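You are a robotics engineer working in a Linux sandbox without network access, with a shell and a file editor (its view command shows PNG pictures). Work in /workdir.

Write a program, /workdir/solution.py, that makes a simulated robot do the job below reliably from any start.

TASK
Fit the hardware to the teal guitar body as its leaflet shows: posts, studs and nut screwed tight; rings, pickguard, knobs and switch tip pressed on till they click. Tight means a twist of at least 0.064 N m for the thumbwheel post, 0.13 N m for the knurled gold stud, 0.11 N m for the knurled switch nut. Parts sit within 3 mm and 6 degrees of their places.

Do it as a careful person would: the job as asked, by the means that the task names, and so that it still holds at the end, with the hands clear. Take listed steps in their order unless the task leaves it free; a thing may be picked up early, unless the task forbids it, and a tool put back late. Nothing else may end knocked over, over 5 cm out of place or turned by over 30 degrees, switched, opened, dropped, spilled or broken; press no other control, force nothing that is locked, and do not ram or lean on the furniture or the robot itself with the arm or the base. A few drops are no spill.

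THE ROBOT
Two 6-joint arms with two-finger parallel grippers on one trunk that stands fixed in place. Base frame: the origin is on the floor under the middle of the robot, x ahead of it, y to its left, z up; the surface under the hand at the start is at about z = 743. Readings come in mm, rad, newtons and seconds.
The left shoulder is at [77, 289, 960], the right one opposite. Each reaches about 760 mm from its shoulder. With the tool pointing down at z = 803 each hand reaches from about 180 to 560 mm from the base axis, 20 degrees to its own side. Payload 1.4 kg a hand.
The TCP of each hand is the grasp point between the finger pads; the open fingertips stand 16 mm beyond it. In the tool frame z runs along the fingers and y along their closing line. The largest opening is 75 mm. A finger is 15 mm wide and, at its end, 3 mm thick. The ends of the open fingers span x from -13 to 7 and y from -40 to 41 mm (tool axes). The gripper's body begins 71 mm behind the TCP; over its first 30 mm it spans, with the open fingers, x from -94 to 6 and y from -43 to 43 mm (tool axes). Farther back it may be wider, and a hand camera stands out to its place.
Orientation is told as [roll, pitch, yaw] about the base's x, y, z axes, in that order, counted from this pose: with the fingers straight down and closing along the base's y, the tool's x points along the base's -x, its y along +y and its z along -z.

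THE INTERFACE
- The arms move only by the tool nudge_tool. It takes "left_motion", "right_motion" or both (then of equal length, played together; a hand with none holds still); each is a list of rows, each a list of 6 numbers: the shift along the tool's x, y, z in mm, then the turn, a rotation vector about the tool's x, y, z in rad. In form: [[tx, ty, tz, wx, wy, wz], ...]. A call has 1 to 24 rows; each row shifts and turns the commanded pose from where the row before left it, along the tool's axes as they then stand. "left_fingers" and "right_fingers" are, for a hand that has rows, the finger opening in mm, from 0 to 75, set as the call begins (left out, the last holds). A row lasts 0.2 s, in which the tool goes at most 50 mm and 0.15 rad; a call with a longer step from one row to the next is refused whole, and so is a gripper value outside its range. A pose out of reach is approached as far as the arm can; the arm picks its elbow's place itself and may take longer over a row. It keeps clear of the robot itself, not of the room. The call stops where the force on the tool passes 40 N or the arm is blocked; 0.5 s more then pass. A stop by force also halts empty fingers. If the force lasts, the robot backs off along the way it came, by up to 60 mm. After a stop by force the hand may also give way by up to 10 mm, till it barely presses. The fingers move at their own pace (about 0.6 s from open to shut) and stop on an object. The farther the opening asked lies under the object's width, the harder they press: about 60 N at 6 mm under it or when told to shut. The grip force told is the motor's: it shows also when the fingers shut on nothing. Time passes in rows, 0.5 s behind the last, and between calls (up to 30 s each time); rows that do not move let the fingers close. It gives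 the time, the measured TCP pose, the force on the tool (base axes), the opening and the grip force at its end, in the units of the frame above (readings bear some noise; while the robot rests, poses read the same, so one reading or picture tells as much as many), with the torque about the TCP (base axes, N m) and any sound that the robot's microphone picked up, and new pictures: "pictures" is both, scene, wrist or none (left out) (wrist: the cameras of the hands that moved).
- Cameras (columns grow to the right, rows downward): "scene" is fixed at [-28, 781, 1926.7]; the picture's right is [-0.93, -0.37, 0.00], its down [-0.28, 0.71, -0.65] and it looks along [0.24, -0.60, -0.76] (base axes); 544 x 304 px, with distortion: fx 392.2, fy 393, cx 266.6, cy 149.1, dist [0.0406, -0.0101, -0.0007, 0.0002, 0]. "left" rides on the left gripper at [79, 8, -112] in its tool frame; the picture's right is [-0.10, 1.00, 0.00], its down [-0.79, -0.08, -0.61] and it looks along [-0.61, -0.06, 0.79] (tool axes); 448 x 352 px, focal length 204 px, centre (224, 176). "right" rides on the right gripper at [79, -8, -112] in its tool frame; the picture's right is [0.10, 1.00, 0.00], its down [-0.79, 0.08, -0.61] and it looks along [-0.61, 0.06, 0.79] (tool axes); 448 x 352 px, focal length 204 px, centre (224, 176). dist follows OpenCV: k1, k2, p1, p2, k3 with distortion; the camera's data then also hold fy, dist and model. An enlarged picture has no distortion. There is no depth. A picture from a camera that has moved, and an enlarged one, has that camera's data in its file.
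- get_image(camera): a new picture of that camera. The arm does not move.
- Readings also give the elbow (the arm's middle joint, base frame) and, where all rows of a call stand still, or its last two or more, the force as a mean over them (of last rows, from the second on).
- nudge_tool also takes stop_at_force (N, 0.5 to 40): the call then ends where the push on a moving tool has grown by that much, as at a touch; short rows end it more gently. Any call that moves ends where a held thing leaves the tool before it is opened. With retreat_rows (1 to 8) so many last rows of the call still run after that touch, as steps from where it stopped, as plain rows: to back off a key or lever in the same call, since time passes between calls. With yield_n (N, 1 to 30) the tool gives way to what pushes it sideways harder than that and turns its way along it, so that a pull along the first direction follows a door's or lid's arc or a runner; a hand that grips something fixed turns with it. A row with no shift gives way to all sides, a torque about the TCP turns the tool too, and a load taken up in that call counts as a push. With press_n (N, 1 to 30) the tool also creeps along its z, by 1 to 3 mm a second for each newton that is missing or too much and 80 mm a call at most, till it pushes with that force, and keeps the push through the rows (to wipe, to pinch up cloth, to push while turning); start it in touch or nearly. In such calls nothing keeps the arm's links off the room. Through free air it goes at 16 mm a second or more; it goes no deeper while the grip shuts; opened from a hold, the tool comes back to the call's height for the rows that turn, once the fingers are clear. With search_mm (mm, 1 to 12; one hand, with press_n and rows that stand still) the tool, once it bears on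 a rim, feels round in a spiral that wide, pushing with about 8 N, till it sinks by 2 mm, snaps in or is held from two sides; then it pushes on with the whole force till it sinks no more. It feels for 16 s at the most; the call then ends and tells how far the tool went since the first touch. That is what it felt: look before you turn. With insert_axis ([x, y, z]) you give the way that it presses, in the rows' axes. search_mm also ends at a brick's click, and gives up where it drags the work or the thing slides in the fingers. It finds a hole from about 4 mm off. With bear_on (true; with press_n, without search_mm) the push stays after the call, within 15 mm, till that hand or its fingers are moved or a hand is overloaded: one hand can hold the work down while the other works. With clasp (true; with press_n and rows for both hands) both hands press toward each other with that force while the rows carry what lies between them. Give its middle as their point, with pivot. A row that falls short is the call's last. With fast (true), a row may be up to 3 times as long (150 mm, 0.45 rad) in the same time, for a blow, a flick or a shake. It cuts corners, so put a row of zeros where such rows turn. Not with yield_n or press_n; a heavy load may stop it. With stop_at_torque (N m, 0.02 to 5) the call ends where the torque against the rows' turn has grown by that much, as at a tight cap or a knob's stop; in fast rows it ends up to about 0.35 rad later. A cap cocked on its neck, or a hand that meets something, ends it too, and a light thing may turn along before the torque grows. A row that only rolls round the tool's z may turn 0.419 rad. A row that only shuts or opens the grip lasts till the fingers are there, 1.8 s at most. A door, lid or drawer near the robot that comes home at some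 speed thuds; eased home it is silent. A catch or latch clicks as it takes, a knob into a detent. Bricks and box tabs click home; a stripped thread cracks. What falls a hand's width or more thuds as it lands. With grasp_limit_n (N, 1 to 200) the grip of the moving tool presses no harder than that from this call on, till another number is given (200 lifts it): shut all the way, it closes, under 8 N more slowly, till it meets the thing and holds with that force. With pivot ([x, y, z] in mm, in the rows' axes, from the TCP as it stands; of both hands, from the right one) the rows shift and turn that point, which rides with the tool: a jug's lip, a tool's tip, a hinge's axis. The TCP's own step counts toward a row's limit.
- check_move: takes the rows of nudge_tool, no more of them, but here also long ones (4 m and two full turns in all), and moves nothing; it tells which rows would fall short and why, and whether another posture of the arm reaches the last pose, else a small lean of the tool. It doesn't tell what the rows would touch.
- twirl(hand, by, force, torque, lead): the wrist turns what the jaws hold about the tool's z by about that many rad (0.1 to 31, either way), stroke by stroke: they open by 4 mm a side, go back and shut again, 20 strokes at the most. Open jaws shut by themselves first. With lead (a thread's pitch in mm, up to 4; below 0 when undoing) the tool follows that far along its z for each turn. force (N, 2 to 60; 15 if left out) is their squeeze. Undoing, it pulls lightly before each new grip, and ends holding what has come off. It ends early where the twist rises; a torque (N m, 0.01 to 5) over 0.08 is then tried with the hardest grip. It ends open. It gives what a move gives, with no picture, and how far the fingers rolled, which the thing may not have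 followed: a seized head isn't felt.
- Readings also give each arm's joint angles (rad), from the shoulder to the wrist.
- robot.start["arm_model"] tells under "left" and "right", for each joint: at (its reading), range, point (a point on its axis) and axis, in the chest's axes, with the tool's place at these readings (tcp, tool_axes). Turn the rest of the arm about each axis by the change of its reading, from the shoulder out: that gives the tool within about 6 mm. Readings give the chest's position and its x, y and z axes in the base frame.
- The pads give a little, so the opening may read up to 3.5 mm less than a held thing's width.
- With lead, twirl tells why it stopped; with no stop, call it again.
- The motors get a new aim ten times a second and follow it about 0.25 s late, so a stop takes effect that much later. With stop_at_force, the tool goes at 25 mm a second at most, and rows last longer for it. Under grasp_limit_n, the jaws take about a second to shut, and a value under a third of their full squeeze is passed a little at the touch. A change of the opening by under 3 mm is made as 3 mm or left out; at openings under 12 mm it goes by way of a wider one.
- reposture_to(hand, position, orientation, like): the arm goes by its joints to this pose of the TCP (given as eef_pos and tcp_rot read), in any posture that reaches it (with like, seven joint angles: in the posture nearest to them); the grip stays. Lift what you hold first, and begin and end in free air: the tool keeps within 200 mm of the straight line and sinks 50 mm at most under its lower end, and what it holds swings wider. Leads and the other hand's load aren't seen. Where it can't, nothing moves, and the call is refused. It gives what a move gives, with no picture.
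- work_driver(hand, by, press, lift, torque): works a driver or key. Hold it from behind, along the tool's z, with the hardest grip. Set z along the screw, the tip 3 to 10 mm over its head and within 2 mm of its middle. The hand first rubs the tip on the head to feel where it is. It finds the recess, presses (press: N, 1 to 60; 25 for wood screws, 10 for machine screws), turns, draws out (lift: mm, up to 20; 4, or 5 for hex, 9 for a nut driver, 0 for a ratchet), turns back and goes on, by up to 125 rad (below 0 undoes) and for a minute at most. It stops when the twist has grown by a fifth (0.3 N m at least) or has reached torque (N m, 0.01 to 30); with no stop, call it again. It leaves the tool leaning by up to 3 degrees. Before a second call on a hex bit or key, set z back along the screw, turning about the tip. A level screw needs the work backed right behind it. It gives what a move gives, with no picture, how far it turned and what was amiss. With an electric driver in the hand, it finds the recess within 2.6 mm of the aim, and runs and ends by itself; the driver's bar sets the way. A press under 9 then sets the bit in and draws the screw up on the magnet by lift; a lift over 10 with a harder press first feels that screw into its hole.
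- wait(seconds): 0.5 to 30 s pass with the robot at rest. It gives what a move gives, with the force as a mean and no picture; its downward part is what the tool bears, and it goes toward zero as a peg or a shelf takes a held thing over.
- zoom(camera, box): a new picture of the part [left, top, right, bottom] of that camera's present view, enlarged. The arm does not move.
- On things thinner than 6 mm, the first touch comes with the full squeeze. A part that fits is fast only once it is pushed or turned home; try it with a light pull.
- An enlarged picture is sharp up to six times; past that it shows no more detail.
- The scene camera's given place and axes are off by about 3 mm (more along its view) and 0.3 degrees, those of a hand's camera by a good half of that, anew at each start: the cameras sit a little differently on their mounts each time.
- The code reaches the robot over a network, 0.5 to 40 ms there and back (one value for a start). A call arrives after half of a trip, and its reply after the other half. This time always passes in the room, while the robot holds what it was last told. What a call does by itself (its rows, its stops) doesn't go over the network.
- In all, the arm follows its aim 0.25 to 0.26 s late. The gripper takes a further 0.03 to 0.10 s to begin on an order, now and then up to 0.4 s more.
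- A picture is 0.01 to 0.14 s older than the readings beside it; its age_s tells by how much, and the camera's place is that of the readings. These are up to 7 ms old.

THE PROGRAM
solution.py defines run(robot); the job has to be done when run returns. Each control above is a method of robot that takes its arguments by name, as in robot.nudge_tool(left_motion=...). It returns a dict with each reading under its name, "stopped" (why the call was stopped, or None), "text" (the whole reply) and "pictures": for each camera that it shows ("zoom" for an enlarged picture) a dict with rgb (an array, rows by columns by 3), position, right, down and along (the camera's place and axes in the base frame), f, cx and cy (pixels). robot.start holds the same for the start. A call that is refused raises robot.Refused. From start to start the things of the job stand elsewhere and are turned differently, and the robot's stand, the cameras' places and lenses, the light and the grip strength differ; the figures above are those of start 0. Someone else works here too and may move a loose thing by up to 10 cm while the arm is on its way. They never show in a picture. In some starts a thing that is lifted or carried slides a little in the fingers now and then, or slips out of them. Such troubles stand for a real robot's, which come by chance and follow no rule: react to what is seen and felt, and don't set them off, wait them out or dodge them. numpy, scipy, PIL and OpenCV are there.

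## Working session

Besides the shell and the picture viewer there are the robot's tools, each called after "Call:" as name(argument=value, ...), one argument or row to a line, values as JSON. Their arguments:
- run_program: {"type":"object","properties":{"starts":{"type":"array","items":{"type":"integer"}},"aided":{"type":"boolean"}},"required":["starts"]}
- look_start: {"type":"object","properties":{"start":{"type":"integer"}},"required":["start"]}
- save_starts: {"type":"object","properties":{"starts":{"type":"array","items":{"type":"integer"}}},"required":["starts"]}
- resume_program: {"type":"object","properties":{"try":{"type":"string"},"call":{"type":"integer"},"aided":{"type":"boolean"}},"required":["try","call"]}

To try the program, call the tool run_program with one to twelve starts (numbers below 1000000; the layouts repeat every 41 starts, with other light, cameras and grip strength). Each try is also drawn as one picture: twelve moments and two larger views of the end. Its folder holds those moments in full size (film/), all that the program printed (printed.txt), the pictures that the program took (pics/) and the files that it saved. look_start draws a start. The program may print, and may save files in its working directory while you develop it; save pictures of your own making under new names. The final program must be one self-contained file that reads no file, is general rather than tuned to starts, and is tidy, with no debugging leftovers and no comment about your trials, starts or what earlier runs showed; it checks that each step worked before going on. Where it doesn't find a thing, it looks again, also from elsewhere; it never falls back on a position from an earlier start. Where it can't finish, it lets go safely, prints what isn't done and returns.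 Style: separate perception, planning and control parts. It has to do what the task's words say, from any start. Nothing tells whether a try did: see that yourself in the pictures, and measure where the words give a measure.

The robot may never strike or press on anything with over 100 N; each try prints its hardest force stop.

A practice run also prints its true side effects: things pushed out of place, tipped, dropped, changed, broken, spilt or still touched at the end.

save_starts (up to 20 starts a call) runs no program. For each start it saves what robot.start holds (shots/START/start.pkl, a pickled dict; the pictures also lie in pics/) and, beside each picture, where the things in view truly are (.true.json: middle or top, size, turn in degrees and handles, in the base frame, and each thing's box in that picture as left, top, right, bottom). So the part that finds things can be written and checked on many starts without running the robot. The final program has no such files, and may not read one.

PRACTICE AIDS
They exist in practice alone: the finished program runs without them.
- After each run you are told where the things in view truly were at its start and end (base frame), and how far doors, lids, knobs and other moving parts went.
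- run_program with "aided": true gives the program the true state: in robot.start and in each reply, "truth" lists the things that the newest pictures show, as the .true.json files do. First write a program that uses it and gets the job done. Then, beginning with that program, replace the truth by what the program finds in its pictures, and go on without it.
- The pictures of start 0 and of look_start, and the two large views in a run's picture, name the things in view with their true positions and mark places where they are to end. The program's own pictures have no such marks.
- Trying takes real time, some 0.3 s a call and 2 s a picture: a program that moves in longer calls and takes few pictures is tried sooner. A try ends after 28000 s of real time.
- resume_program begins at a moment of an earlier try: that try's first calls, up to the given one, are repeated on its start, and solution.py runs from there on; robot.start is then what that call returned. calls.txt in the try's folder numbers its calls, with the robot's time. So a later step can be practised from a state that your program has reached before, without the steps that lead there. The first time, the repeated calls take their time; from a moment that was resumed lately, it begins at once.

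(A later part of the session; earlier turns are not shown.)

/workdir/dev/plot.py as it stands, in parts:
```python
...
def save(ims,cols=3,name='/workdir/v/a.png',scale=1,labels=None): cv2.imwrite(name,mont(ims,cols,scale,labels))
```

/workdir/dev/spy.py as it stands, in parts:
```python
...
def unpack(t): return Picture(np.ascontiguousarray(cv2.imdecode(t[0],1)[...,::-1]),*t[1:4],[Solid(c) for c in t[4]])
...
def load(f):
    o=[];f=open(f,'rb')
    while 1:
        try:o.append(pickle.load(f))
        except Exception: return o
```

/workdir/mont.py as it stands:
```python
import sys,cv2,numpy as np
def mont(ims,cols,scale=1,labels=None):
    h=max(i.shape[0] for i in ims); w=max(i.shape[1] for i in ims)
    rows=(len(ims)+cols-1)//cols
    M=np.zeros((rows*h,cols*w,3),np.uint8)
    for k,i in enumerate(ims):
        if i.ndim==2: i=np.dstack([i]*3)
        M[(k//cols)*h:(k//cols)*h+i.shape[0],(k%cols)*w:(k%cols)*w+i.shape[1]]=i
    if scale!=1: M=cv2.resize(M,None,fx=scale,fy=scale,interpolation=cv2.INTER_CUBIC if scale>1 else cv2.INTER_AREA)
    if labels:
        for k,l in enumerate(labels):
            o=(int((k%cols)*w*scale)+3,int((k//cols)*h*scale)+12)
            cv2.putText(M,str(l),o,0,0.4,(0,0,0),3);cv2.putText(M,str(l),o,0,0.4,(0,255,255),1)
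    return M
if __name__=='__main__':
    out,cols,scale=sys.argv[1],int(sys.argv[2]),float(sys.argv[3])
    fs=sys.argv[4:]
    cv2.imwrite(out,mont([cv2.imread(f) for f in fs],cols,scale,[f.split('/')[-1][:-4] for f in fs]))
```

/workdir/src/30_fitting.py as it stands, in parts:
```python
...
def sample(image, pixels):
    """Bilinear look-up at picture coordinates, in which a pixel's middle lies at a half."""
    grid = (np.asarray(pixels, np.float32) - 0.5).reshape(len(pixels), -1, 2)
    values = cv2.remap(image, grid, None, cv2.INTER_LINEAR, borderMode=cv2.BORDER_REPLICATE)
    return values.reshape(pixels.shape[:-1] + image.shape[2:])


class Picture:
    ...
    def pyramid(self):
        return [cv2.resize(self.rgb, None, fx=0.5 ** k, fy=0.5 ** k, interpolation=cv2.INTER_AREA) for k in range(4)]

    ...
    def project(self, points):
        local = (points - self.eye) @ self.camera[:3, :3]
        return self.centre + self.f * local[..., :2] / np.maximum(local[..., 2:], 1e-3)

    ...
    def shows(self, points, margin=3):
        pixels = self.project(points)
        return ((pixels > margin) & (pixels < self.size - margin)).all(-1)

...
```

```bash
cd /workdir && cat src/35_colours* src/37_parts* src/60_arm*
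```

```text
# =====================================================================================================
# PERCEPTION 2: colours, and finding the body
# =====================================================================================================

def chroma(rgb):
    """Logarithms of red over green and of blue over green."""
    logs = np.log(np.asarray(rgb, np.float32) + 8)
    return logs[..., ::2] - logs[..., 1:2]


def match_body(pose, picture, reach):
    """Fit the body in one picture from a guess that may be off by reach (mm) and some degrees."""
    field = EdgeField(picture, 60 / picture.f)
    guesses = [field.slide(BODY, shift(Z * rise) @ pose @ turn(Z * yaw), (), reach)
               for yaw in (-0.05, 0, 0.05) for rise in (-12, 0, 12)]
    reaches = [max(3, round(r * picture.f / 400)) for r in (36, 24, 16, 8, 4, 3)]
    best = sorted(guesses, key=lambda guess: -guess[0])[:2]
    return max((fit(BODY, guess, [picture], (), (30, 0.1), reaches) for _, guess in best), key=lambda s: s.support)


def find_body(picture):
    """Look for the body anywhere before the robot, turned any way."""
    view = picture.from_above(np.array([400, 0, BODY_LEVEL]), (600, 760), 5)
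    hue = chroma(view.rgb)
    teal = np.where((hue[..., 0] < -0.4) & (hue[..., 1] > -0.08), 1, -0.5).astype(np.float32) * view.filled
    guesses = []
    for yaw in np.arange(0, 2 * np.pi, 0.07):
        rim = apply(turn(Z * yaw), np.c_[BODY_RIM, np.zeros(len(BODY_RIM))])[:, :2] * [1, -1]
        stencil = cv2.fillPoly(np.zeros((100, 100), np.float32), [np.int32(rim / 5 + 50)], 1)
        _, score, _, corner = cv2.minMaxLoc(cv2.matchTemplate(teal, stencil, cv2.TM_CCORR))
        guesses.append((score, yaw, view.on_level(np.add(corner, 50), BODY_LEVEL)))
    _, yaw, place = max(guesses, key=lambda guess: guess[0])
    return match_body(shift(place) @ turn(Z * yaw), picture, 30)


def fit_arms(views):
    """Find the errors in the joints' readings, and the body's pose, from views of the body.

    views holds, for each arm, pairs of read angles and the camera's pose in the body's frame.
    """
    arms = [arm for arm in views if views[arm]]
    angles, camera = views[arms[0]][0]
    rough = upright(forward(arms[0].base, angles) @ arms[0].mount @ inverse(camera))
    rough[2, 3] = BODY_LEVEL
    expected = np.r_[100, 100, 1.5, 1, ([0.035] * 6 + [0.008] * 6 + [0.004]) * len(arms)]

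    def unpack(x):
        x = x * expected
        return shift(x[:3]) @ rough @ turn(Z * x[3]), dict(zip(arms, x[4:].reshape(-1, 13)))

    def misfit(x):
        body, errors = unpack(x)
        rows = [x]
        for arm, error in errors.items():
            read, cameras = (np.array(column) for column in zip(*views[arm]))
            cameras[:, :3, 3] *= 1 + error[12]
            felt = forward(arm.base, read + error[:6] + error[6:12] * (read - USUAL_ANGLES))
            seen = body @ cameras @ inverse(arm.mount)
            turned = Rotation.from_matrix(seen[:, :3, :3] @ felt[:, :3, :3].transpose(0, 2, 1)).as_rotvec()
            rows += [(seen - felt)[:, :3, 3].ravel(), 200 * turned.ravel()]
        return np.concatenate(rows)

    return unpack(least_squares(misfit, np.zeros(len(expected)), loss="soft_l1", f_scale=3, x_scale="jac").x)
# =====================================================================================================
# PERCEPTION 3: finding the parts
# =====================================================================================================

# For each colour, its range in redness, blueness and brightness (logarithms, against the table's green).
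COLOUR_RANGES = np.array([
    [(-0.08, 0.08), (-0.14, 0.09), (-1.5, 0.6)], [(0.20, 0.37), (-0.17, 0.07), (-0.3, 2)],
    [(0.33, 0.53), (-2.0, -0.42), (-1.3, 2)], [(0.54, 2.0), (-2.0, -0.35), (-1.3, 2)],
    [(0.15, 0.34), (0.04, 0.30), (-4, -0.6)], [(0.15, 0.33), (0.07, 0.30), (-0.25, 2)],
    [(-3, -0.12), (0.10, 2), (-2, 2)]], np.float32)
COLOUR_BLUR = np.array([0.05, 0.08, 0.25], np.float32)


class Palette:
    """Tells colours apart in one picture, whose cast and exposure it takes from the green table."""

    def __init__(self, picture):
        shades = self.shades(picture.pyramid[2].reshape(-1, 3))
        green = (np.abs(shades[:, :2] + [0.2, 0.24]) < [0.11, 0.15]).all(1)
        usual = np.array([-0.18, -0.23, np.log(125)], np.float32)
        self.green = np.median(shades[green], axis=0) if green.mean() > 0.06 else usual

    @staticmethod
    def shades(rgb):
        return np.concatenate([chroma(rgb), np.log(np.float32(rgb[..., 1:2]) + 8)], -1)

    def __call__(self, rgb):
        """How well each pixel goes with each colour, from 0 to 1."""
        shades = (self.shades(rgb) - self.green)[..., None, :]
        beyond = (shades - np.clip(shades, COLOUR_RANGES[..., 0], COLOUR_RANGES[..., 1])) / COLOUR_BLUR
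        likeness = np.exp(-(beyond ** 2).sum(-1))
        likeness[..., CREAM] = np.maximum(likeness[..., CREAM], 0.8 * (rgb[..., :2].min(-1) > 245))
        return likeness


class Find:
    """A part as seen in a picture; its merit tells how well both edges and colours agree."""

    def __init__(self, kind, sighting, picture, palette, screens=()):
        self.kind, self.pose, self.support, self.merit = kind, sighting.pose, sighting.support, 0.0
        self.middle = apply(self.pose, kind.shape.middle)
        spots, colours = kind.shape.patches_from(self.pose, picture.eye, [*screens, *picture.hand])
        shown = picture.shows(spots)
        self.share = sighting.seen / max(kind.shape.outline_from(self.pose, picture.eye)[2].sum(), 1)
        self.hue = 0.6
        if shown.sum() > 2:
            likeness = palette(sample(picture.smooth, picture.project(spots[shown])))
            self.hue = likeness[np.arange(len(likeness)), colours[shown]].mean()
        self.merit = self.support * (0.55 + 0.45 * min(self.hue / 0.8, 1)) * min(0.5 + self.share / 1.6, 1)


def resting(kind, place, yaw=0.0, tipped=0.0):
    """The pose of a part that rests on a level surface, its middle over a place on it."""
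    pose = turn(Z * yaw) @ turn(Y * tipped)
    return shift(place - np.r_[apply(pose, kind.shape.middle)[:2], apply(pose, kind.shape.corners)[:, 2].min()]) @ pose


def locate(kind, guesses, picture, palette, reach, loose, screens=(), tries=1):
    """The best fit of a part from guesses that may be off by reach (mm) across the view."""
    shape = kind.shape
    middle = apply(guesses[0], shape.middle)
    if picture.depth(middle) < 40:
        return Find(kind, Sighting(guesses[0]), picture, palette)
    grain = 0.35 + shape.radius / 55
    coarse, fine = (picture.toward(middle, shape.radius + reach + 4, per_px) for per_px in (grain, grain / 2))
    field, colours = EdgeField(coarse, 1), palette(coarse.rgb)
    slid = sorted((field.slide(shape, guess, screens, reach, colours) for guess in guesses), key=lambda s: -s[0])
    finds = []
    for _, guess in slid[:tries]:
        sighting = fit(shape, guess, [fine], screens, loose, (6, 3, 2))
        if picture.f / picture.depth(middle) > 2.5 / grain:
            sharp = fit(shape, sighting.pose, [picture], screens, loose, (4, 3), anchor=guess)
            sighting.pose = sharp.pose
        finds.append(Find(kind, sighting, picture, palette, screens))
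    return max(finds, key=lambda find: find.merit)


def variations(kind, pose, yaws=(), leans=()):
    """A pose, and others turned about the vertical or leaning all ways."""
    middle = apply(pose, kind.shape.middle)
    turns = [Z * yaw * sign for yaw in yaws for sign in (-1, 1) if kind.folds or lean(pose) > 0.2]
    turns += [np.r_[way, 0] for angle in leans for way in circle(angle, sides=8)]
    return [pose] + [turn_about(middle, vector) @ pose for vector in turns]


def stencil(kind, pose, per_px):
    """A part's shadow from above as a filter that answers 1 to its colour within and none around."""
    size = 2 * int((kind.shape.radius + 8) / per_px) + 1
    mask = np.zeros((size, size), np.uint8)
    for solid in kind.shape.solids:
        corners = apply(pose, solid.corners)[:, :2] * [1, -1] / per_px + size // 2
        cv2.fillConvexPoly(mask, cv2.convexHull(np.int32(corners.round())), 1)
    rim = cv2.dilate(mask, None, iterations=3) - cv2.dilate(mask, None)
    return np.float32(mask / mask.sum() - 0.7 * rim / rim.sum())


def likely_places(kind, view, colours, allowed, level, tipped):
    """Poses at which the view from above has a patch of a part's colour and outline."""
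    per_px = (view.eye[2] - level) / view.f
    paint = np.float32(colours[..., kind.colours].max(-1) * view.filled)
    steps = 1 if not (kind.folds or tipped) else 12 if not kind.folds else 32
    yaws = (np.arange(steps) * 2 * np.pi / steps)[:steps // (kind.folds or 1)]
    scores = np.array([cv2.filter2D(paint, -1, stencil(kind, resting(kind, 0 * Z, yaw, tipped), per_px)) for yaw in yaws])
    best, poses = np.float32(scores.max(0) * allowed), []
    rise = apply(resting(kind, 0 * Z, 0, tipped), kind.shape.middle)[2] * 1.2
    while len(poses) < 6:
        _, score, _, (column, row) = cv2.minMaxLoc(best)
        if score < 0.27:
            break
        place = view.on_level([column + 0.5, row + 0.5], level + rise) - Z * rise
        poses.append(resting(kind, place, yaws[scores[:, row, column].argmax()], tipped))
        cv2.circle(best, (column, row), int(0.75 * kind.shape.radius / per_px + 3), 0, -1)
    return poses


def search(kinds, picture, level, wanted, screens=(), toppled=False):
    """All that looks like one of these parts on a level; wanted tells for places on it whether to look there."""
    palette = Palette(picture)
    corners = np.clip(picture.on_level([(0, 0), (1, 0), (0, 1), (1, 1)] * picture.size, level), [100, -900, 0], [950, 900, 2e3])
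    view = picture.from_above((corners.min(0) + corners.max(0)) / 2, np.ptp(corners, axis=0)[:2] / 2 + 10, 2.0)
    colours = palette(view.rgb)
    allowed = view.filled & wanted(view.on_level(np.dstack(np.meshgrid(*map(np.arange, view.size))), level))
    finds = []
    for kind in kinds:
        for tipped in [0, *kind.lying] if toppled else [0]:
            for pose in likely_places(kind, view, colours, allowed, level, tipped):
                guesses = variations(kind, pose, (0.06, 0.12, 0.2) if kind.folds else (0.25, 0.5, np.pi / 2, np.pi),
                                     (0.3, 0.6) if toppled and not tipped else ())
                if kind is PICKGUARD:
                    guesses += [shift(unit(picture.eye - origin(pose)) * 15) @ guess for guess in guesses]
                finds.append(locate(kind, guesses, picture, palette, 5 + kind.shape.radius / 6,
                                    ((6, 6, 2), 0.2 if toppled else (0.015, 0.015, 0.2)), screens, 1 + toppled))
    return [find for find in finds if find.merit > 0.45]
# =====================================================================================================
# CONTROL 1: one arm with soft, sticky joints, and its camera
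# =====================================================================================================

STIFFNESS = np.array([80, 80, 80, 10, 10, 10]) * 1e3     # N mm / rad
FRICTION = np.array([3.3, 13, 10, 6, 7.5, 7.5]) * 1e-3   # rad by which a motor trails its aim
PLAY = np.array([2.7, 1.2, 0.8, 1.0, 1.4, 0.5]) * 1e-3   # rad by which a link trails its motor
VIEW = np.array([448, 352])


class Trouble(Exception):
    """A step did not go as planned."""


class Arm:
    def __init__(self, robot, side):
        self.robot, self.side, self.sign = robot, side, 1 if side == "left" else -1
        self.base = np.array([60.0, 300.0 * self.sign, 959.9])
        self.mount, self.f = camera_mount(self.sign), robot.start["pictures"][side]["f"]
        self.errors = np.zeros(12)
        self.motors, self.slack = None, np.zeros(6)
        self.lead = np.outer([-1, 1], FRICTION + PLAY)    # of the aim, at which a joint moves down or up
        self.sounds = []
        self.absorb(robot.start)
        self.aim, self.adrift = self.motors.copy(), True

    # ---- readings

    def absorb(self, reply):
        def read(name):
            return np.array(reply[f"{self.side}_{name}"], float)

        q, sign = read("joint angles"), self.sign
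        motors = np.array([-sign * q[0], q[1], q[3], q[4], sign * (q[5] - np.pi / 2), sign * q[6]])
        roll, pitch, yaw = read("tcp_rot")
        by_pose = backward(self.base, shift(read("eef_pos")) @ turn(Z * yaw) @ turn(Y * pitch) @ turn(X * roll) @ DOWN)
        if np.abs(by_pose - motors).max() < 0.008:
            motors = (motors + by_pose) / 2
        if self.motors is not None:
            self.slack = np.clip(self.slack - (motors - self.motors), -PLAY, PLAY)
        self.motors, self.opening, self.moment = motors, float(read("opening")), read("moment")
        self.force = read("mean force" if f"{self.side}_mean force" in reply else "contact_force")
        self.sounds += [str(value) for name, value in reply.items() if "sound" in name or "heard" in name]
        return reply

    @property
    def links(self):
        return self.motors + self.slack

    @property
    def angles(self):
        return self.links + self.errors[:6] + self.errors[6:12] * (self.links - USUAL_ANGLES)

    @property
    def tool(self):
        return forward(self.base, self.angles)

    def as_read(self, angles):
        return USUAL_ANGLES + (angles - self.errors[:6] - USUAL_ANGLES) / (1 + self.errors[6:12])

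    # ---- pictures

    @property
    def screens(self):
        return hand_solids(self.tool, self.opening)

    def finder(self, tool=None):
        """A blank picture with the whole view's geometry."""
        return Picture(np.zeros((*VIEW[::-1], 0)), self.f, VIEW / 2, (self.tool if tool is None else tool) @ self.mount)

    def picture(self, middle=VIEW / 2, zoom=1.0):
        half = VIEW / zoom / 2
        middle = np.clip(middle, half, VIEW - half)
        if zoom > 1.05:
            shot = self.robot.zoom(camera=self.side, box=np.r_[middle - half, middle + half].tolist())["pictures"]["zoom"]
        else:
            shot = self.robot.get_image(camera=self.side)["pictures"][self.side]
        return Picture(shot["rgb"], shot["f"], (shot["cx"], shot["cy"]), self.tool @ self.mount, self.screens)

    def picture_of(self, points, margin):
        """The closest picture that shows the points with so many mm around them."""
        finder = self.finder()
        pixels = np.clip(finder.project(points), 0, VIEW)
        extent = np.ptp(pixels, axis=0) + 2 * margin * self.f / max(np.median(finder.depth(points)), 50)
        return self.picture((pixels.min(0) + pixels.max(0)) / 2, np.clip((VIEW / extent).min(), 1, 6))

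    def panorama(self, zoom=4):
        """The half of the view that the hand leaves free, pieced together from enlarged pictures."""
        tiles = [self.picture(VIEW * (column + 0.5, row + 0.5) / zoom, zoom * 0.99)
                 for row in range((zoom + 1) // 2) for column in range(zoom)]
        return pieced_together(self.picture(), tiles)

    # ---- motion

    def synchronise(self):
        """Give the robot an absolute aim, since rows only ever move it by differences."""
        pose = forward(self.base, self.aim)
        orientation = Rotation.from_matrix((pose @ DOWN)[:3, :3]).as_euler("xyz").tolist()
        try:
            reply = self.robot.reposture_to(hand=self.side, position=origin(pose).tolist(), orientation=orientation)
        except self.robot.Refused:
            return
        self.adrift = bool(self.absorb(reply)["stopped"])

    def rows(self, aims):
        poses = forward(self.base, np.vstack([self.aim, aims]))
        steps = np.linalg.inv(poses[:-1]) @ poses[1:]
        return np.c_[steps[:, :3, 3], Rotation.from_matrix(steps[:, :3, :3]).as_rotvec()]

    def play(self, aims, opening=None, **options):
        """Send aims for the motors, a fifth of a second each."""
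        aims = np.clip(aims, RANGES[:, 0] + 0.004, RANGES[:, 1] - 0.004)
        sizes = np.linalg.norm(self.rows(aims).reshape(-1, 2, 3), axis=2) / [48, 0.146]
        aims = np.vstack([np.linspace(a, b, int(size) + 2)[1:] for a, b, size in zip([self.aim, *aims], aims, sizes.max(1))])
        if opening is not None:
            options[f"{self.side}_fingers"] = float(np.clip(opening, 0, 75))
        for part in np.array_split(aims, -(-len(aims) // 24)):
            reply = self.absorb(self.robot.nudge_tool(**{f"{self.side}_motion": self.rows(part).tolist()}, **options))
            self.aim = part[-1]
            failure = reply["stopped"] or next((name for name in reply if "out of reach" in name), None)
            if failure:
                self.aim, self.adrift = self.motors.copy(), True
                raise Trouble(f"the {self.side} arm stopped: {failure}")

    def aims_for(self, path):
        """Aims that lead the joints through a path by as much as their friction and play take up."""
        path = self.as_read(np.asarray(path))
        lead, leads = self.aim - self.links, []
        for step in np.diff(np.vstack([self.links, path]), axis=0):
            lead = np.clip(np.clip(lead, *self.lead) + step * np.ptp(self.lead, axis=0) / 0.001, *self.lead)
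            leads.append(lead)
        return path + leads, lead

    def follow(self, path, opening=None, rest=1, free=True, **options):
        """Move through true joint angles; in free air, learn from how far the joints trailed."""
        aims, lead = self.aims_for(path)
        before = self.links
        self.play(np.vstack([aims] + [aims[-1]] * rest), opening, **options)
        if free and rest:
            for way, sign in enumerate((-1, 1)):
                moving = (lead == self.lead[way]) & (sign * (self.as_read(path[-1]) - before) > 0.0008)
                short = np.where(moving, np.clip(self.aim - self.links - lead, -FRICTION, FRICTION), 0)
                self.lead[way] += 0.6 * short
                self.lead[1 - way] += 0.3 * short
            half = np.clip(np.diff(self.lead, axis=0)[0] / 2, 0.5 * (FRICTION + PLAY), 1.8 * (FRICTION + PLAY))
            self.lead = np.clip(self.lead.mean(0), -2 * FRICTION, 2 * FRICTION) + np.outer([-1, 1], half)

    def line(self, start, end, speed):
        """Angles along a straight line that is eased in and out; speed is in mm a row."""
        span = max(length(origin(end) - origin(start)), 150 * length(rotvec(end @ inverse(start))))
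        shares = np.linspace(0, 1, int(span / speed) + 2)[1:]
        shares = 0.4 * shares + 0.3 * (1 - np.cos(np.pi * shares))
        path = backward(self.base, np.array([blend(start, end, share) for share in shares]))
        if leeway(self.as_read(path)).min() < -0.02:
            raise Trouble(f"a pose is out of the {self.side} arm's reach")
        return path

    def glide(self, pose, speed=12.0, **options):
        self.follow(self.line(self.tool, pose, speed), **options)
```

```bash
cd /workdir && cat dev/lib.py dev/spy.py dev/plot.py dev/d20.py; cat solution.py
```

```text
import glob,sys,os
for _f in sorted(glob.glob(os.environ.get('SRC','/workdir/src')+'/*.py')):
    exec(compile(open(_f).read(),_f,'exec'),globals())
import pickle,time,json
np.set_printoptions(precision=2,suppress=True,linewidth=200)
cv2.setNumThreads(1)
def topic(p):
    c=np.eye(4);c[:3,:3]=Rotation.from_matrix(np.stack([p['right'],p['down'],p['along']],1)).as_matrix();c[:3,3]=p['position']
    return Picture(p['rgb'],p['f'],(p['cx'],p['cy']),c)
def draw(pic,items,screens=(),k=1,crop=None,flip=True):
    im=cv2.resize(pic.rgb[...,::-1],None,fx=k,fy=k,interpolation=cv2.INTER_CUBIC)
    U=[]
    for n,(sh,pose) in enumerate(items):
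        P,T,S=sh.outline_from(pose,pic.eye,[*screens,*pic.hand],pic.shows)
        if not len(P): continue
        a=pic.project(P-T*S[:,None]*.25)*k-.5;b=pic.project(P+T*S[:,None]*.25)*k-.5;U.append(a)
        for u,v in zip(a,b): cv2.line(im,tuple(map(int,u*16)),tuple(map(int,v*16)),[(0,0,255),(255,0,255),(255,0,0)][n%3],1,cv2.LINE_AA,4)
    if crop and U:
        c=(U[0].min(0)+U[0].max(0))/2;im=cv2.getRectSubPix(im,crop,(float(int(c[0])),float(int(c[1]))))
    return np.ascontiguousarray(im[::-1,::-1] if flip else im)
"""dev wrapper: logs calls and pictures of the run into its folder"""
import lib
from lib import *
class Spy:
    def __init__(s,robot):
        s._r=robot;s.start=robot.start;s.Refused=robot.Refused;s.n=0;s.T={};s.t0=time.time();s.last=robot.start;s.t=0;s.truth=robot.start.get('truth')
        s.out=open('notes.txt','w');s.calls=open('calls.pkl','wb');s.pics=open('pics.pkl','wb');s.np=0;lib.SPY=s
    def say(s,*a): print('[%d %.0fs]'%(s.n,s.t),*[round(x,2) if isinstance(x,float) else x for x in a],file=s.out,flush=True)
    def __getattr__(s,name):
        def call(**kw):
            t=time.time();s.n+=1
            try: r=getattr(s._r,name)(**kw)
            except s.Refused as e: s.say('REFUSED',name,e);raise
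            dt=time.time()-t;e=s.T.setdefault(name,[0,0]);e[0]+=1;e[1]+=dt;s.last=r;s.t=r.get('t',s.t);s.truth=r.get('truth') or s.truth
            pickle.dump((s.n,name,kw,dt,{k:v for k,v in r.items() if k not in('pictures','text')}),s.calls)
            odd={k:v for k,v in r.items() if not k.startswith(('left_','right_','chest')) and k not in('t','text','pictures','truth','taken') and 'joints allow' not in k and 'f, cx' not in k and v is not None}
            if odd and name!='check_move': s.say('   >>',name,odd)
            return r
        return call
    def done(s):
        s.say('real %.0f cpu %.0f'%(time.time()-s.t0,time.process_time()),{k:(v[0],round(v[1])) for k,v in s.T.items()});s.calls.close();s.pics.close()
def say(*a): lib.SPY.say(*a)
def pack(p): return (cv2.imencode('.jpg',p.rgb[...,::-1],[1,97,cv2.IMWRITE_JPEG_SAMPLING_FACTOR,0x111111])[1],p.f,p.centre,p.camera,[s.corners for s in p.hand])
def unpack(t): return Picture(np.ascontiguousarray(cv2.imdecode(t[0],1)[...,::-1]),*t[1:4],[Solid(c) for c in t[4]])
def keep(tag,p,**kw): pickle.dump(dict(tag=tag,n=lib.SPY.n,pic=pack(p),**kw),lib.SPY.pics);lib.SPY.pics.flush()
def load(f):
    o=[];f=open(f,'rb')
    while 1:
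        try:o.append(pickle.load(f))
        except Exception: return o
import numpy as np,cv2,sys
sys.path.insert(0,'/workdir')
from mont import mont
COL=[(200,0,0),(0,0,220),(0,150,0),(0,150,200),(180,0,180),(120,120,0),(0,0,0)]
def plot(series,title='',W=500,H=220,dots=False):
    im=np.full((H,W,3),255,np.uint8)
    S=[(np.arange(len(s)),np.array(s,float)) if not isinstance(s,tuple) else (np.array(s[0],float),np.array(s[1],float)) for s in series]
    x0=min(np.nanmin(s[0]) for s in S);x1=max(np.nanmax(s[0]) for s in S)+1e-9;y0=min(np.nanmin(s[1]) for s in S);y1=max(np.nanmax(s[1]) for s in S)+1e-9
    X=lambda x:(45+(x-x0)/(x1-x0)*(W-55)); Y=lambda y:(H-18-(y-y0)/(y1-y0)*(H-36))
    for v in np.linspace(y0,y1,5):
        cv2.line(im,(45,int(Y(v))),(W,int(Y(v))),(225,225,225));cv2.putText(im,'%.4g'%v,(0,int(Y(v))+3),0,.33,(0,0,0))
    for v in np.linspace(x0,x1,5): cv2.putText(im,'%.4g'%v,(int(X(v))-22,H-4),0,.33,(0,0,0))
    for k,(x,y) in enumerate(S):
        m=np.isfinite(y);P=np.stack([X(x[m]),Y(y[m])],1).astype(np.int32)
        if dots:
            for p in P: cv2.circle(im,tuple(map(int,p)),2,COL[k%7],-1)
        else: cv2.polylines(im,[P],False,COL[k%7],1,cv2.LINE_AA)
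    cv2.putText(im,title,(60,12),0,.4,(0,0,0))
    return im
def save(ims,cols=3,name='/workdir/v/a.png',scale=1,labels=None): cv2.imwrite(name,mont(ims,cols,scale,labels))
from spy import *; from plot import *
KINDS=list(dict.fromkeys(k for k,_ in STEPS));ims=[];lab=[]
for st in map(int,sys.argv[1:]):
    t=time.time();F=[]
    for d in load(f'../runs/011_start{st}/pics.pkl'):
        if d['tag']!='survey': continue
        p=unpack(d['pic']);G=d['G']
        def wanted(P):
            b=apply(inverse(G),P);return ~((abs(b[...,0]+30)<200)&(abs(b[...,1])<150))&(b[...,0]<480)&(P[...,0]>150)&(P[...,0]<830)
        for f in search(KINDS,p,G[2,3]-45,wanted): f.pic=p;F.append(f)
    F.sort(key=lambda f:-f.merit);K=[]
    for f in F:
        same=[k for k in K if length((k.middle-f.middle)[:2])<12]
        if same: same[0].o.append(f)
        else: f.o=[];K.append(f)
    print(st,round(time.time()-t),'s')
    for k in KINDS: print('  ',k.name,*['%.2f(%s)'%(f.merit,' '.join(('' if o.kind is k else o.kind.name[:3])+'%.0f'%(o.merit*100) for o in f.o)) for f in K if f.kind is k])
    for f in K:
        if f.merit<.75: v=f.pic.toward(f.middle,f.kind.shape.radius*1.3,f.kind.shape.radius*1.3/60);ims.append(draw(v,[(f.kind.shape,f.pose)]));lab.append('%s %.2f'%(f.kind.name[-9:],f.merit))
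save(ims[:60],12,labels=lab)
import sys; sys.path.insert(0,'/workdir/dev')
from spy import *
def near_pose(arm,eye,yaw,tilt):
    rng=np.random.default_rng(0);d=rng.normal(size=(600,5))*np.linspace(0,3,600)[:,None]
    T=np.array([hand_pose(eye+x[:3]*40,yaw+x[3]*.2,tilt+x[4]*.08)@shift(-origin(arm.mount)) for x in d]);q=backward(arm.base,T)
    ok=(leeway(arm.as_read(q))>.06)&(T[:,2,3]>850)&(T[:,0,3]>230)&(q[:,2]>.6)
    return q[np.argmin(np.where(ok,(d*d).sum(1),1e9))] if ok.any() else None
def go(arm,q,**kw):
    a=arm.angles;n=int(max(abs(q-a).max()/.1,length(origin(forward(arm.base,q))-origin(arm.tool))/35))+2;u=np.linspace(0,1,n+1)[1:];u=.4*u+.3*(1-np.cos(np.pi*u))
    try: arm.follow(a+u[:,None]*(q-a),rest=2,**kw)
    except Trouble as e: say(e);arm.synchronise()
def run(robot):
    robot=Spy(robot)
    try: work(robot)
    finally: robot.done()
def work(robot):
    R,L=arms=[Arm(robot,'right'),Arm(robot,'left')];views={a:[] for a in arms}
    def park(a): go(a,backward(a.base,hand_pose([300,340 if a is L else -290,980])))
    for a in arms: a.synchronise()
    park(L);go(R,near_pose(R,np.array([250,-170,1110]),0,.05));p=R.picture();s=find_body(p);say('body',s.support);keep('first',p)
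    def add(a,s,p):
        views[a].append((a.links,inverse(s.pose)@p.camera));G,e=fit_arms(views)
        for b in e: b.errors=e[b]
        return G
    G=add(R,s,p)
    for a in arms:
        x0=-20 if a is R else -130
        for (x,y,d,roll,tilt) in [(0,0,290,0,.1),(40,40,190,-1.4,0),(-40,-50,190,-.7,.4),(-40,40,180,0,-.2),(30,-30,250,.7,.4),(0,30,190,1.4,0)]:
            c=apply(G,[x0+x,y,0]);yaw=np.arctan2(*(c-a.base)[1::-1])+roll;ray=hand_pose(0*Z,yaw,tilt)[:3,:3]@[-.3,0,.954]
            q=near_pose(a,c-d*ray,yaw,tilt);go(a,q);p=a.picture((224,0),1.3);s=match_body(G,p,40)
            if s.support<.55: s=find_body(p)
            say(a.side,'cal',s.support,origin(s.pose)-origin(G))
            if s.support>.55: G=add(a,s,p)
        park(a)
    say('G',origin(G),heading(G),[a.errors*1e3 for a in arms]);bx,by=G[:2,3]
    for a,V in ((R,[(bx-100,by,0,.55),(bx,by-130,-1.5,.1),(bx-20,by-300,0,.2),(200,by-300,0,0)]),(L,[(bx,by+600,-1.5,.1),(bx-20,by+420,0,.2),(bx,by+230,1.5,.1),(200,by+420,0,0)])):
        for x,y,yaw,tilt in V:
            go(a,near_pose(a,np.array([x,y,1090]),yaw,tilt));p=a.panorama();keep('leaflet' if tilt>.5 else 'survey',p,G=G,truth=robot.truth,side=a.side);say(a.side,(x,y),p.eye)
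        for o in (75,45,22):
            a.play([a.aim]*3,o);keep('fingers',a.picture_of(apply(a.tool,fingers_shape(o).edges[:,:3]),4),tool=a.tool,opening=a.opening,side=a.side)
        park(a)
    P=[]
    for y in (150,300,420):
      for z in (760,860,960):
        for yaw,tilt in ((0,0),(1.57,0),(0,-.5)):
            last=None
            for x in range(300,90,-15):
                T=hand_pose([x,y,z],yaw,tilt)
                if leeway(backward(L.base,T))<0: continue
                d=inverse(forward(L.base,L.aim))@T;r=robot.check_move(left_motion=[np.r_[origin(d),rotvec(d)].tolist()])
                if 'short' in r['text']: say(y,z,yaw,tilt,'ok',last,'bad',x,r['text'][:150].replace('\n',' '));break
                last=x
            else: say(y,z,yaw,tilt,'ok',last)
      if 'start1' != os.getcwd().split('_')[-1]: break
```

```bash
cd /workdir/dev && cat > d21.py <<'E'
from spy import *; from plot import *
D=load('../runs/011_start1/pics.pkl')
for d in D:
    if d['tag']=='leaflet':
        p=unpack(d['pic']);print(p.size,p.f);cv2.imwrite('../v/b.png',cv2.resize(p.rgb[::-1,::-1,::-1],None,fx=.6,fy=.6,interpolation=cv2.INTER_AREA)[::-1,::-1])
T={}
for d in D:
    if d['tag']=='survey':
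        t=d['truth']
        if not T: print(type(t),str(t)[:600])
        for e in (t if isinstance(t,list) else sum(t.values(),[])): T[e['name']]=e
for n,e in T.items(): print(n,{k:v for k,v in e.items() if k not in('name','box')})
E
python d21.py
```

```text
[1768  696] 809.6
<class 'list'> [{'name': 'cream humbucker', 'centre': [285.0, -396.0, 751.0], 'size': [37.0, 69.0, 23.0], 'yaw': -24.0, 'tilt': 0, 'foot_top_z': [740.0, 763.0]}, {'name': 'silver humbucker', 'centre': [222.0, -523.0, 751.0], 'size': [37.0, 69.0, 23.0], 'yaw': -93.0, 'tilt': 0, 'foot_top_z': [740.0, 763.0]}, {'name': 'black humbucker', 'centre': [209.0, -427.0, 751.0], 'size': [37.0, 69.0, 23.0], 'yaw': 23.0, 'tilt': 0, 'foot_top_z': [740.0, 763.0]}, {'name': 'saddle bridge', 'centre': [438.0, 449.0, 746.0], 'size': [14.0, 88.0, 12.0], 'yaw': -37.0, 'tilt': 0, 'foot_top_z': [740.0, 752.0]}, {'name': 'gold tai
cream humbucker {'centre': [285.0, -396.0, 751.0], 'size': [37.0, 69.0, 23.0], 'yaw': -24.0, 'tilt': 0, 'foot_top_z': [740.0, 763.0]}
silver humbucker {'centre': [222.0, -523.0, 751.0], 'size': [37.0, 69.0, 23.0], 'yaw': -93.0, 'tilt': 0, 'foot_top_z': [740.0, 763.0]}
black humbucker {'centre': [209.0, -427.0, 751.0], 'size': [37.0, 69.0, 23.0], 'yaw': 23.0, 'tilt': 0, 'foot_top_z': [740.0, 763.0]}
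saddle bridge {'centre': [438.0, 449.0, 746.0], 'size': [14.0, 88.0, 12.0], 'yaw': -37.0, 'tilt': 0, 'foot_top_z': [740.0, 752.0]}
gold tailpiece {'centre': [509.0, 235.0, 747.0], 'size': [22.0, 104.0, 14.0], 'yaw': -4.0, 'tilt': 0, 'foot_top_z': [740.0, 754.0]}
round switch plate {'centre': [331.0, -552.0, 741.0], 'size': [34.0, 34.0, 3.0], 'yaw': 112.0, 'tilt': 0, 'foot_top_z': [740.0, 743.0]}
thumbwheel post {'centre': [574.0, 321.0, 755.0], 'size': [17.0, 17.0, 30.0], 'yaw': -165.0, 'tilt': 0, 'foot_top_z': [740.0, 770.0]}
knurled gold stud {'centre': [200.0, 314.0, 753.0], 'size': [19.0, 19.0, 26.0], 'yaw': -143.0, 'tilt': 0, 'foot_top_z': [740.0, 766.0]}
pickup ring {'centre': [619.0, -440.0, 744.0], 'size': [46.0, 90.0, 8.0], 'yaw': -59.0, 'tilt': 0, 'foot_top_z': [740.0, 748.0]}
cream pickguard {'centre': [483.0, -435.0, 755.0], 'size': [119.0, 42.0, 3.0], 'yaw': -92.0, 'tilt': 0, 'foot_top_z': [754.0, 757.0]}
amber volume knob {'centre': [229.0, 249.0, 748.0], 'size': [25.0, 25.0, 16.0], 'yaw': 37.0, 'tilt': 0, 'foot_top_z': [740.0, 755.0]}
black tone knob {'centre': [270.0, 196.0, 748.0], 'size': [25.0, 25.0, 16.0], 'yaw': 168.0, 'tilt': 0, 'foot_top_z': [740.0, 755.0]}
```

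View /workdir/v/b.png

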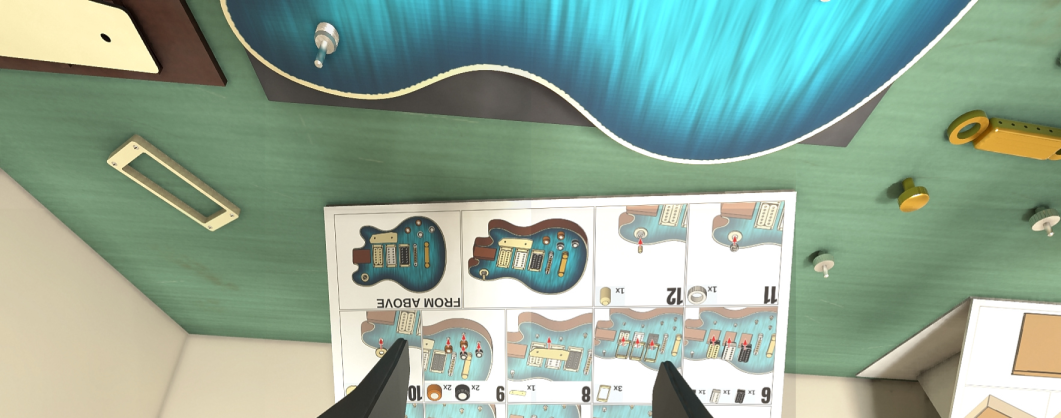

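View /workdir/start0/pics/000_scene.png

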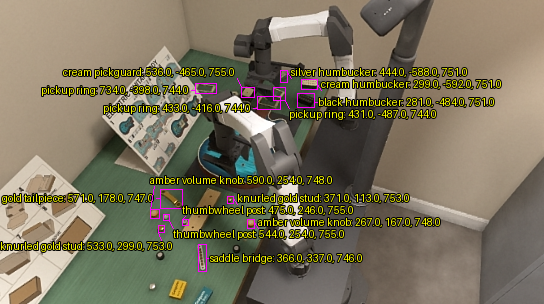

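```bash
cd /workdir/dev && cat > d22.py <<'E'
from spy import *; from plot import *
ims=[]
for st in map(int,sys.argv[1:]):
    gx,gy=np.meshgrid(np.arange(850,100,-1.2),np.arange(750,-750,-1.2),indexing='ij')
    best=np.full(gx.shape,1e9);out=np.zeros((*gx.shape,3),np.uint8)
    for d in load(f'../runs/011_start{st}/pics.pkl'):
        if d['tag'] not in('survey','leaflet'): continue
        p=unpack(d['pic']);G=d['G'];P=np.dstack([gx,gy,gx*0+G[2,3]-45]);px=np.clip(p.project(P),-1e4,1e4)
        ok=p.shows(P)&(sample(p.clear,px/4)>.5);dist=np.where(ok,np.linalg.norm(P-p.eye,axis=2),1e9)
        m=dist<best;best[m]=dist[m];out[m]=sample(p.pyramid[1],px/2)[m]
    ims.append(out[...,::-1])
save(ims,1)
E
python d22.py 3 15
```

```text
(no output)
```

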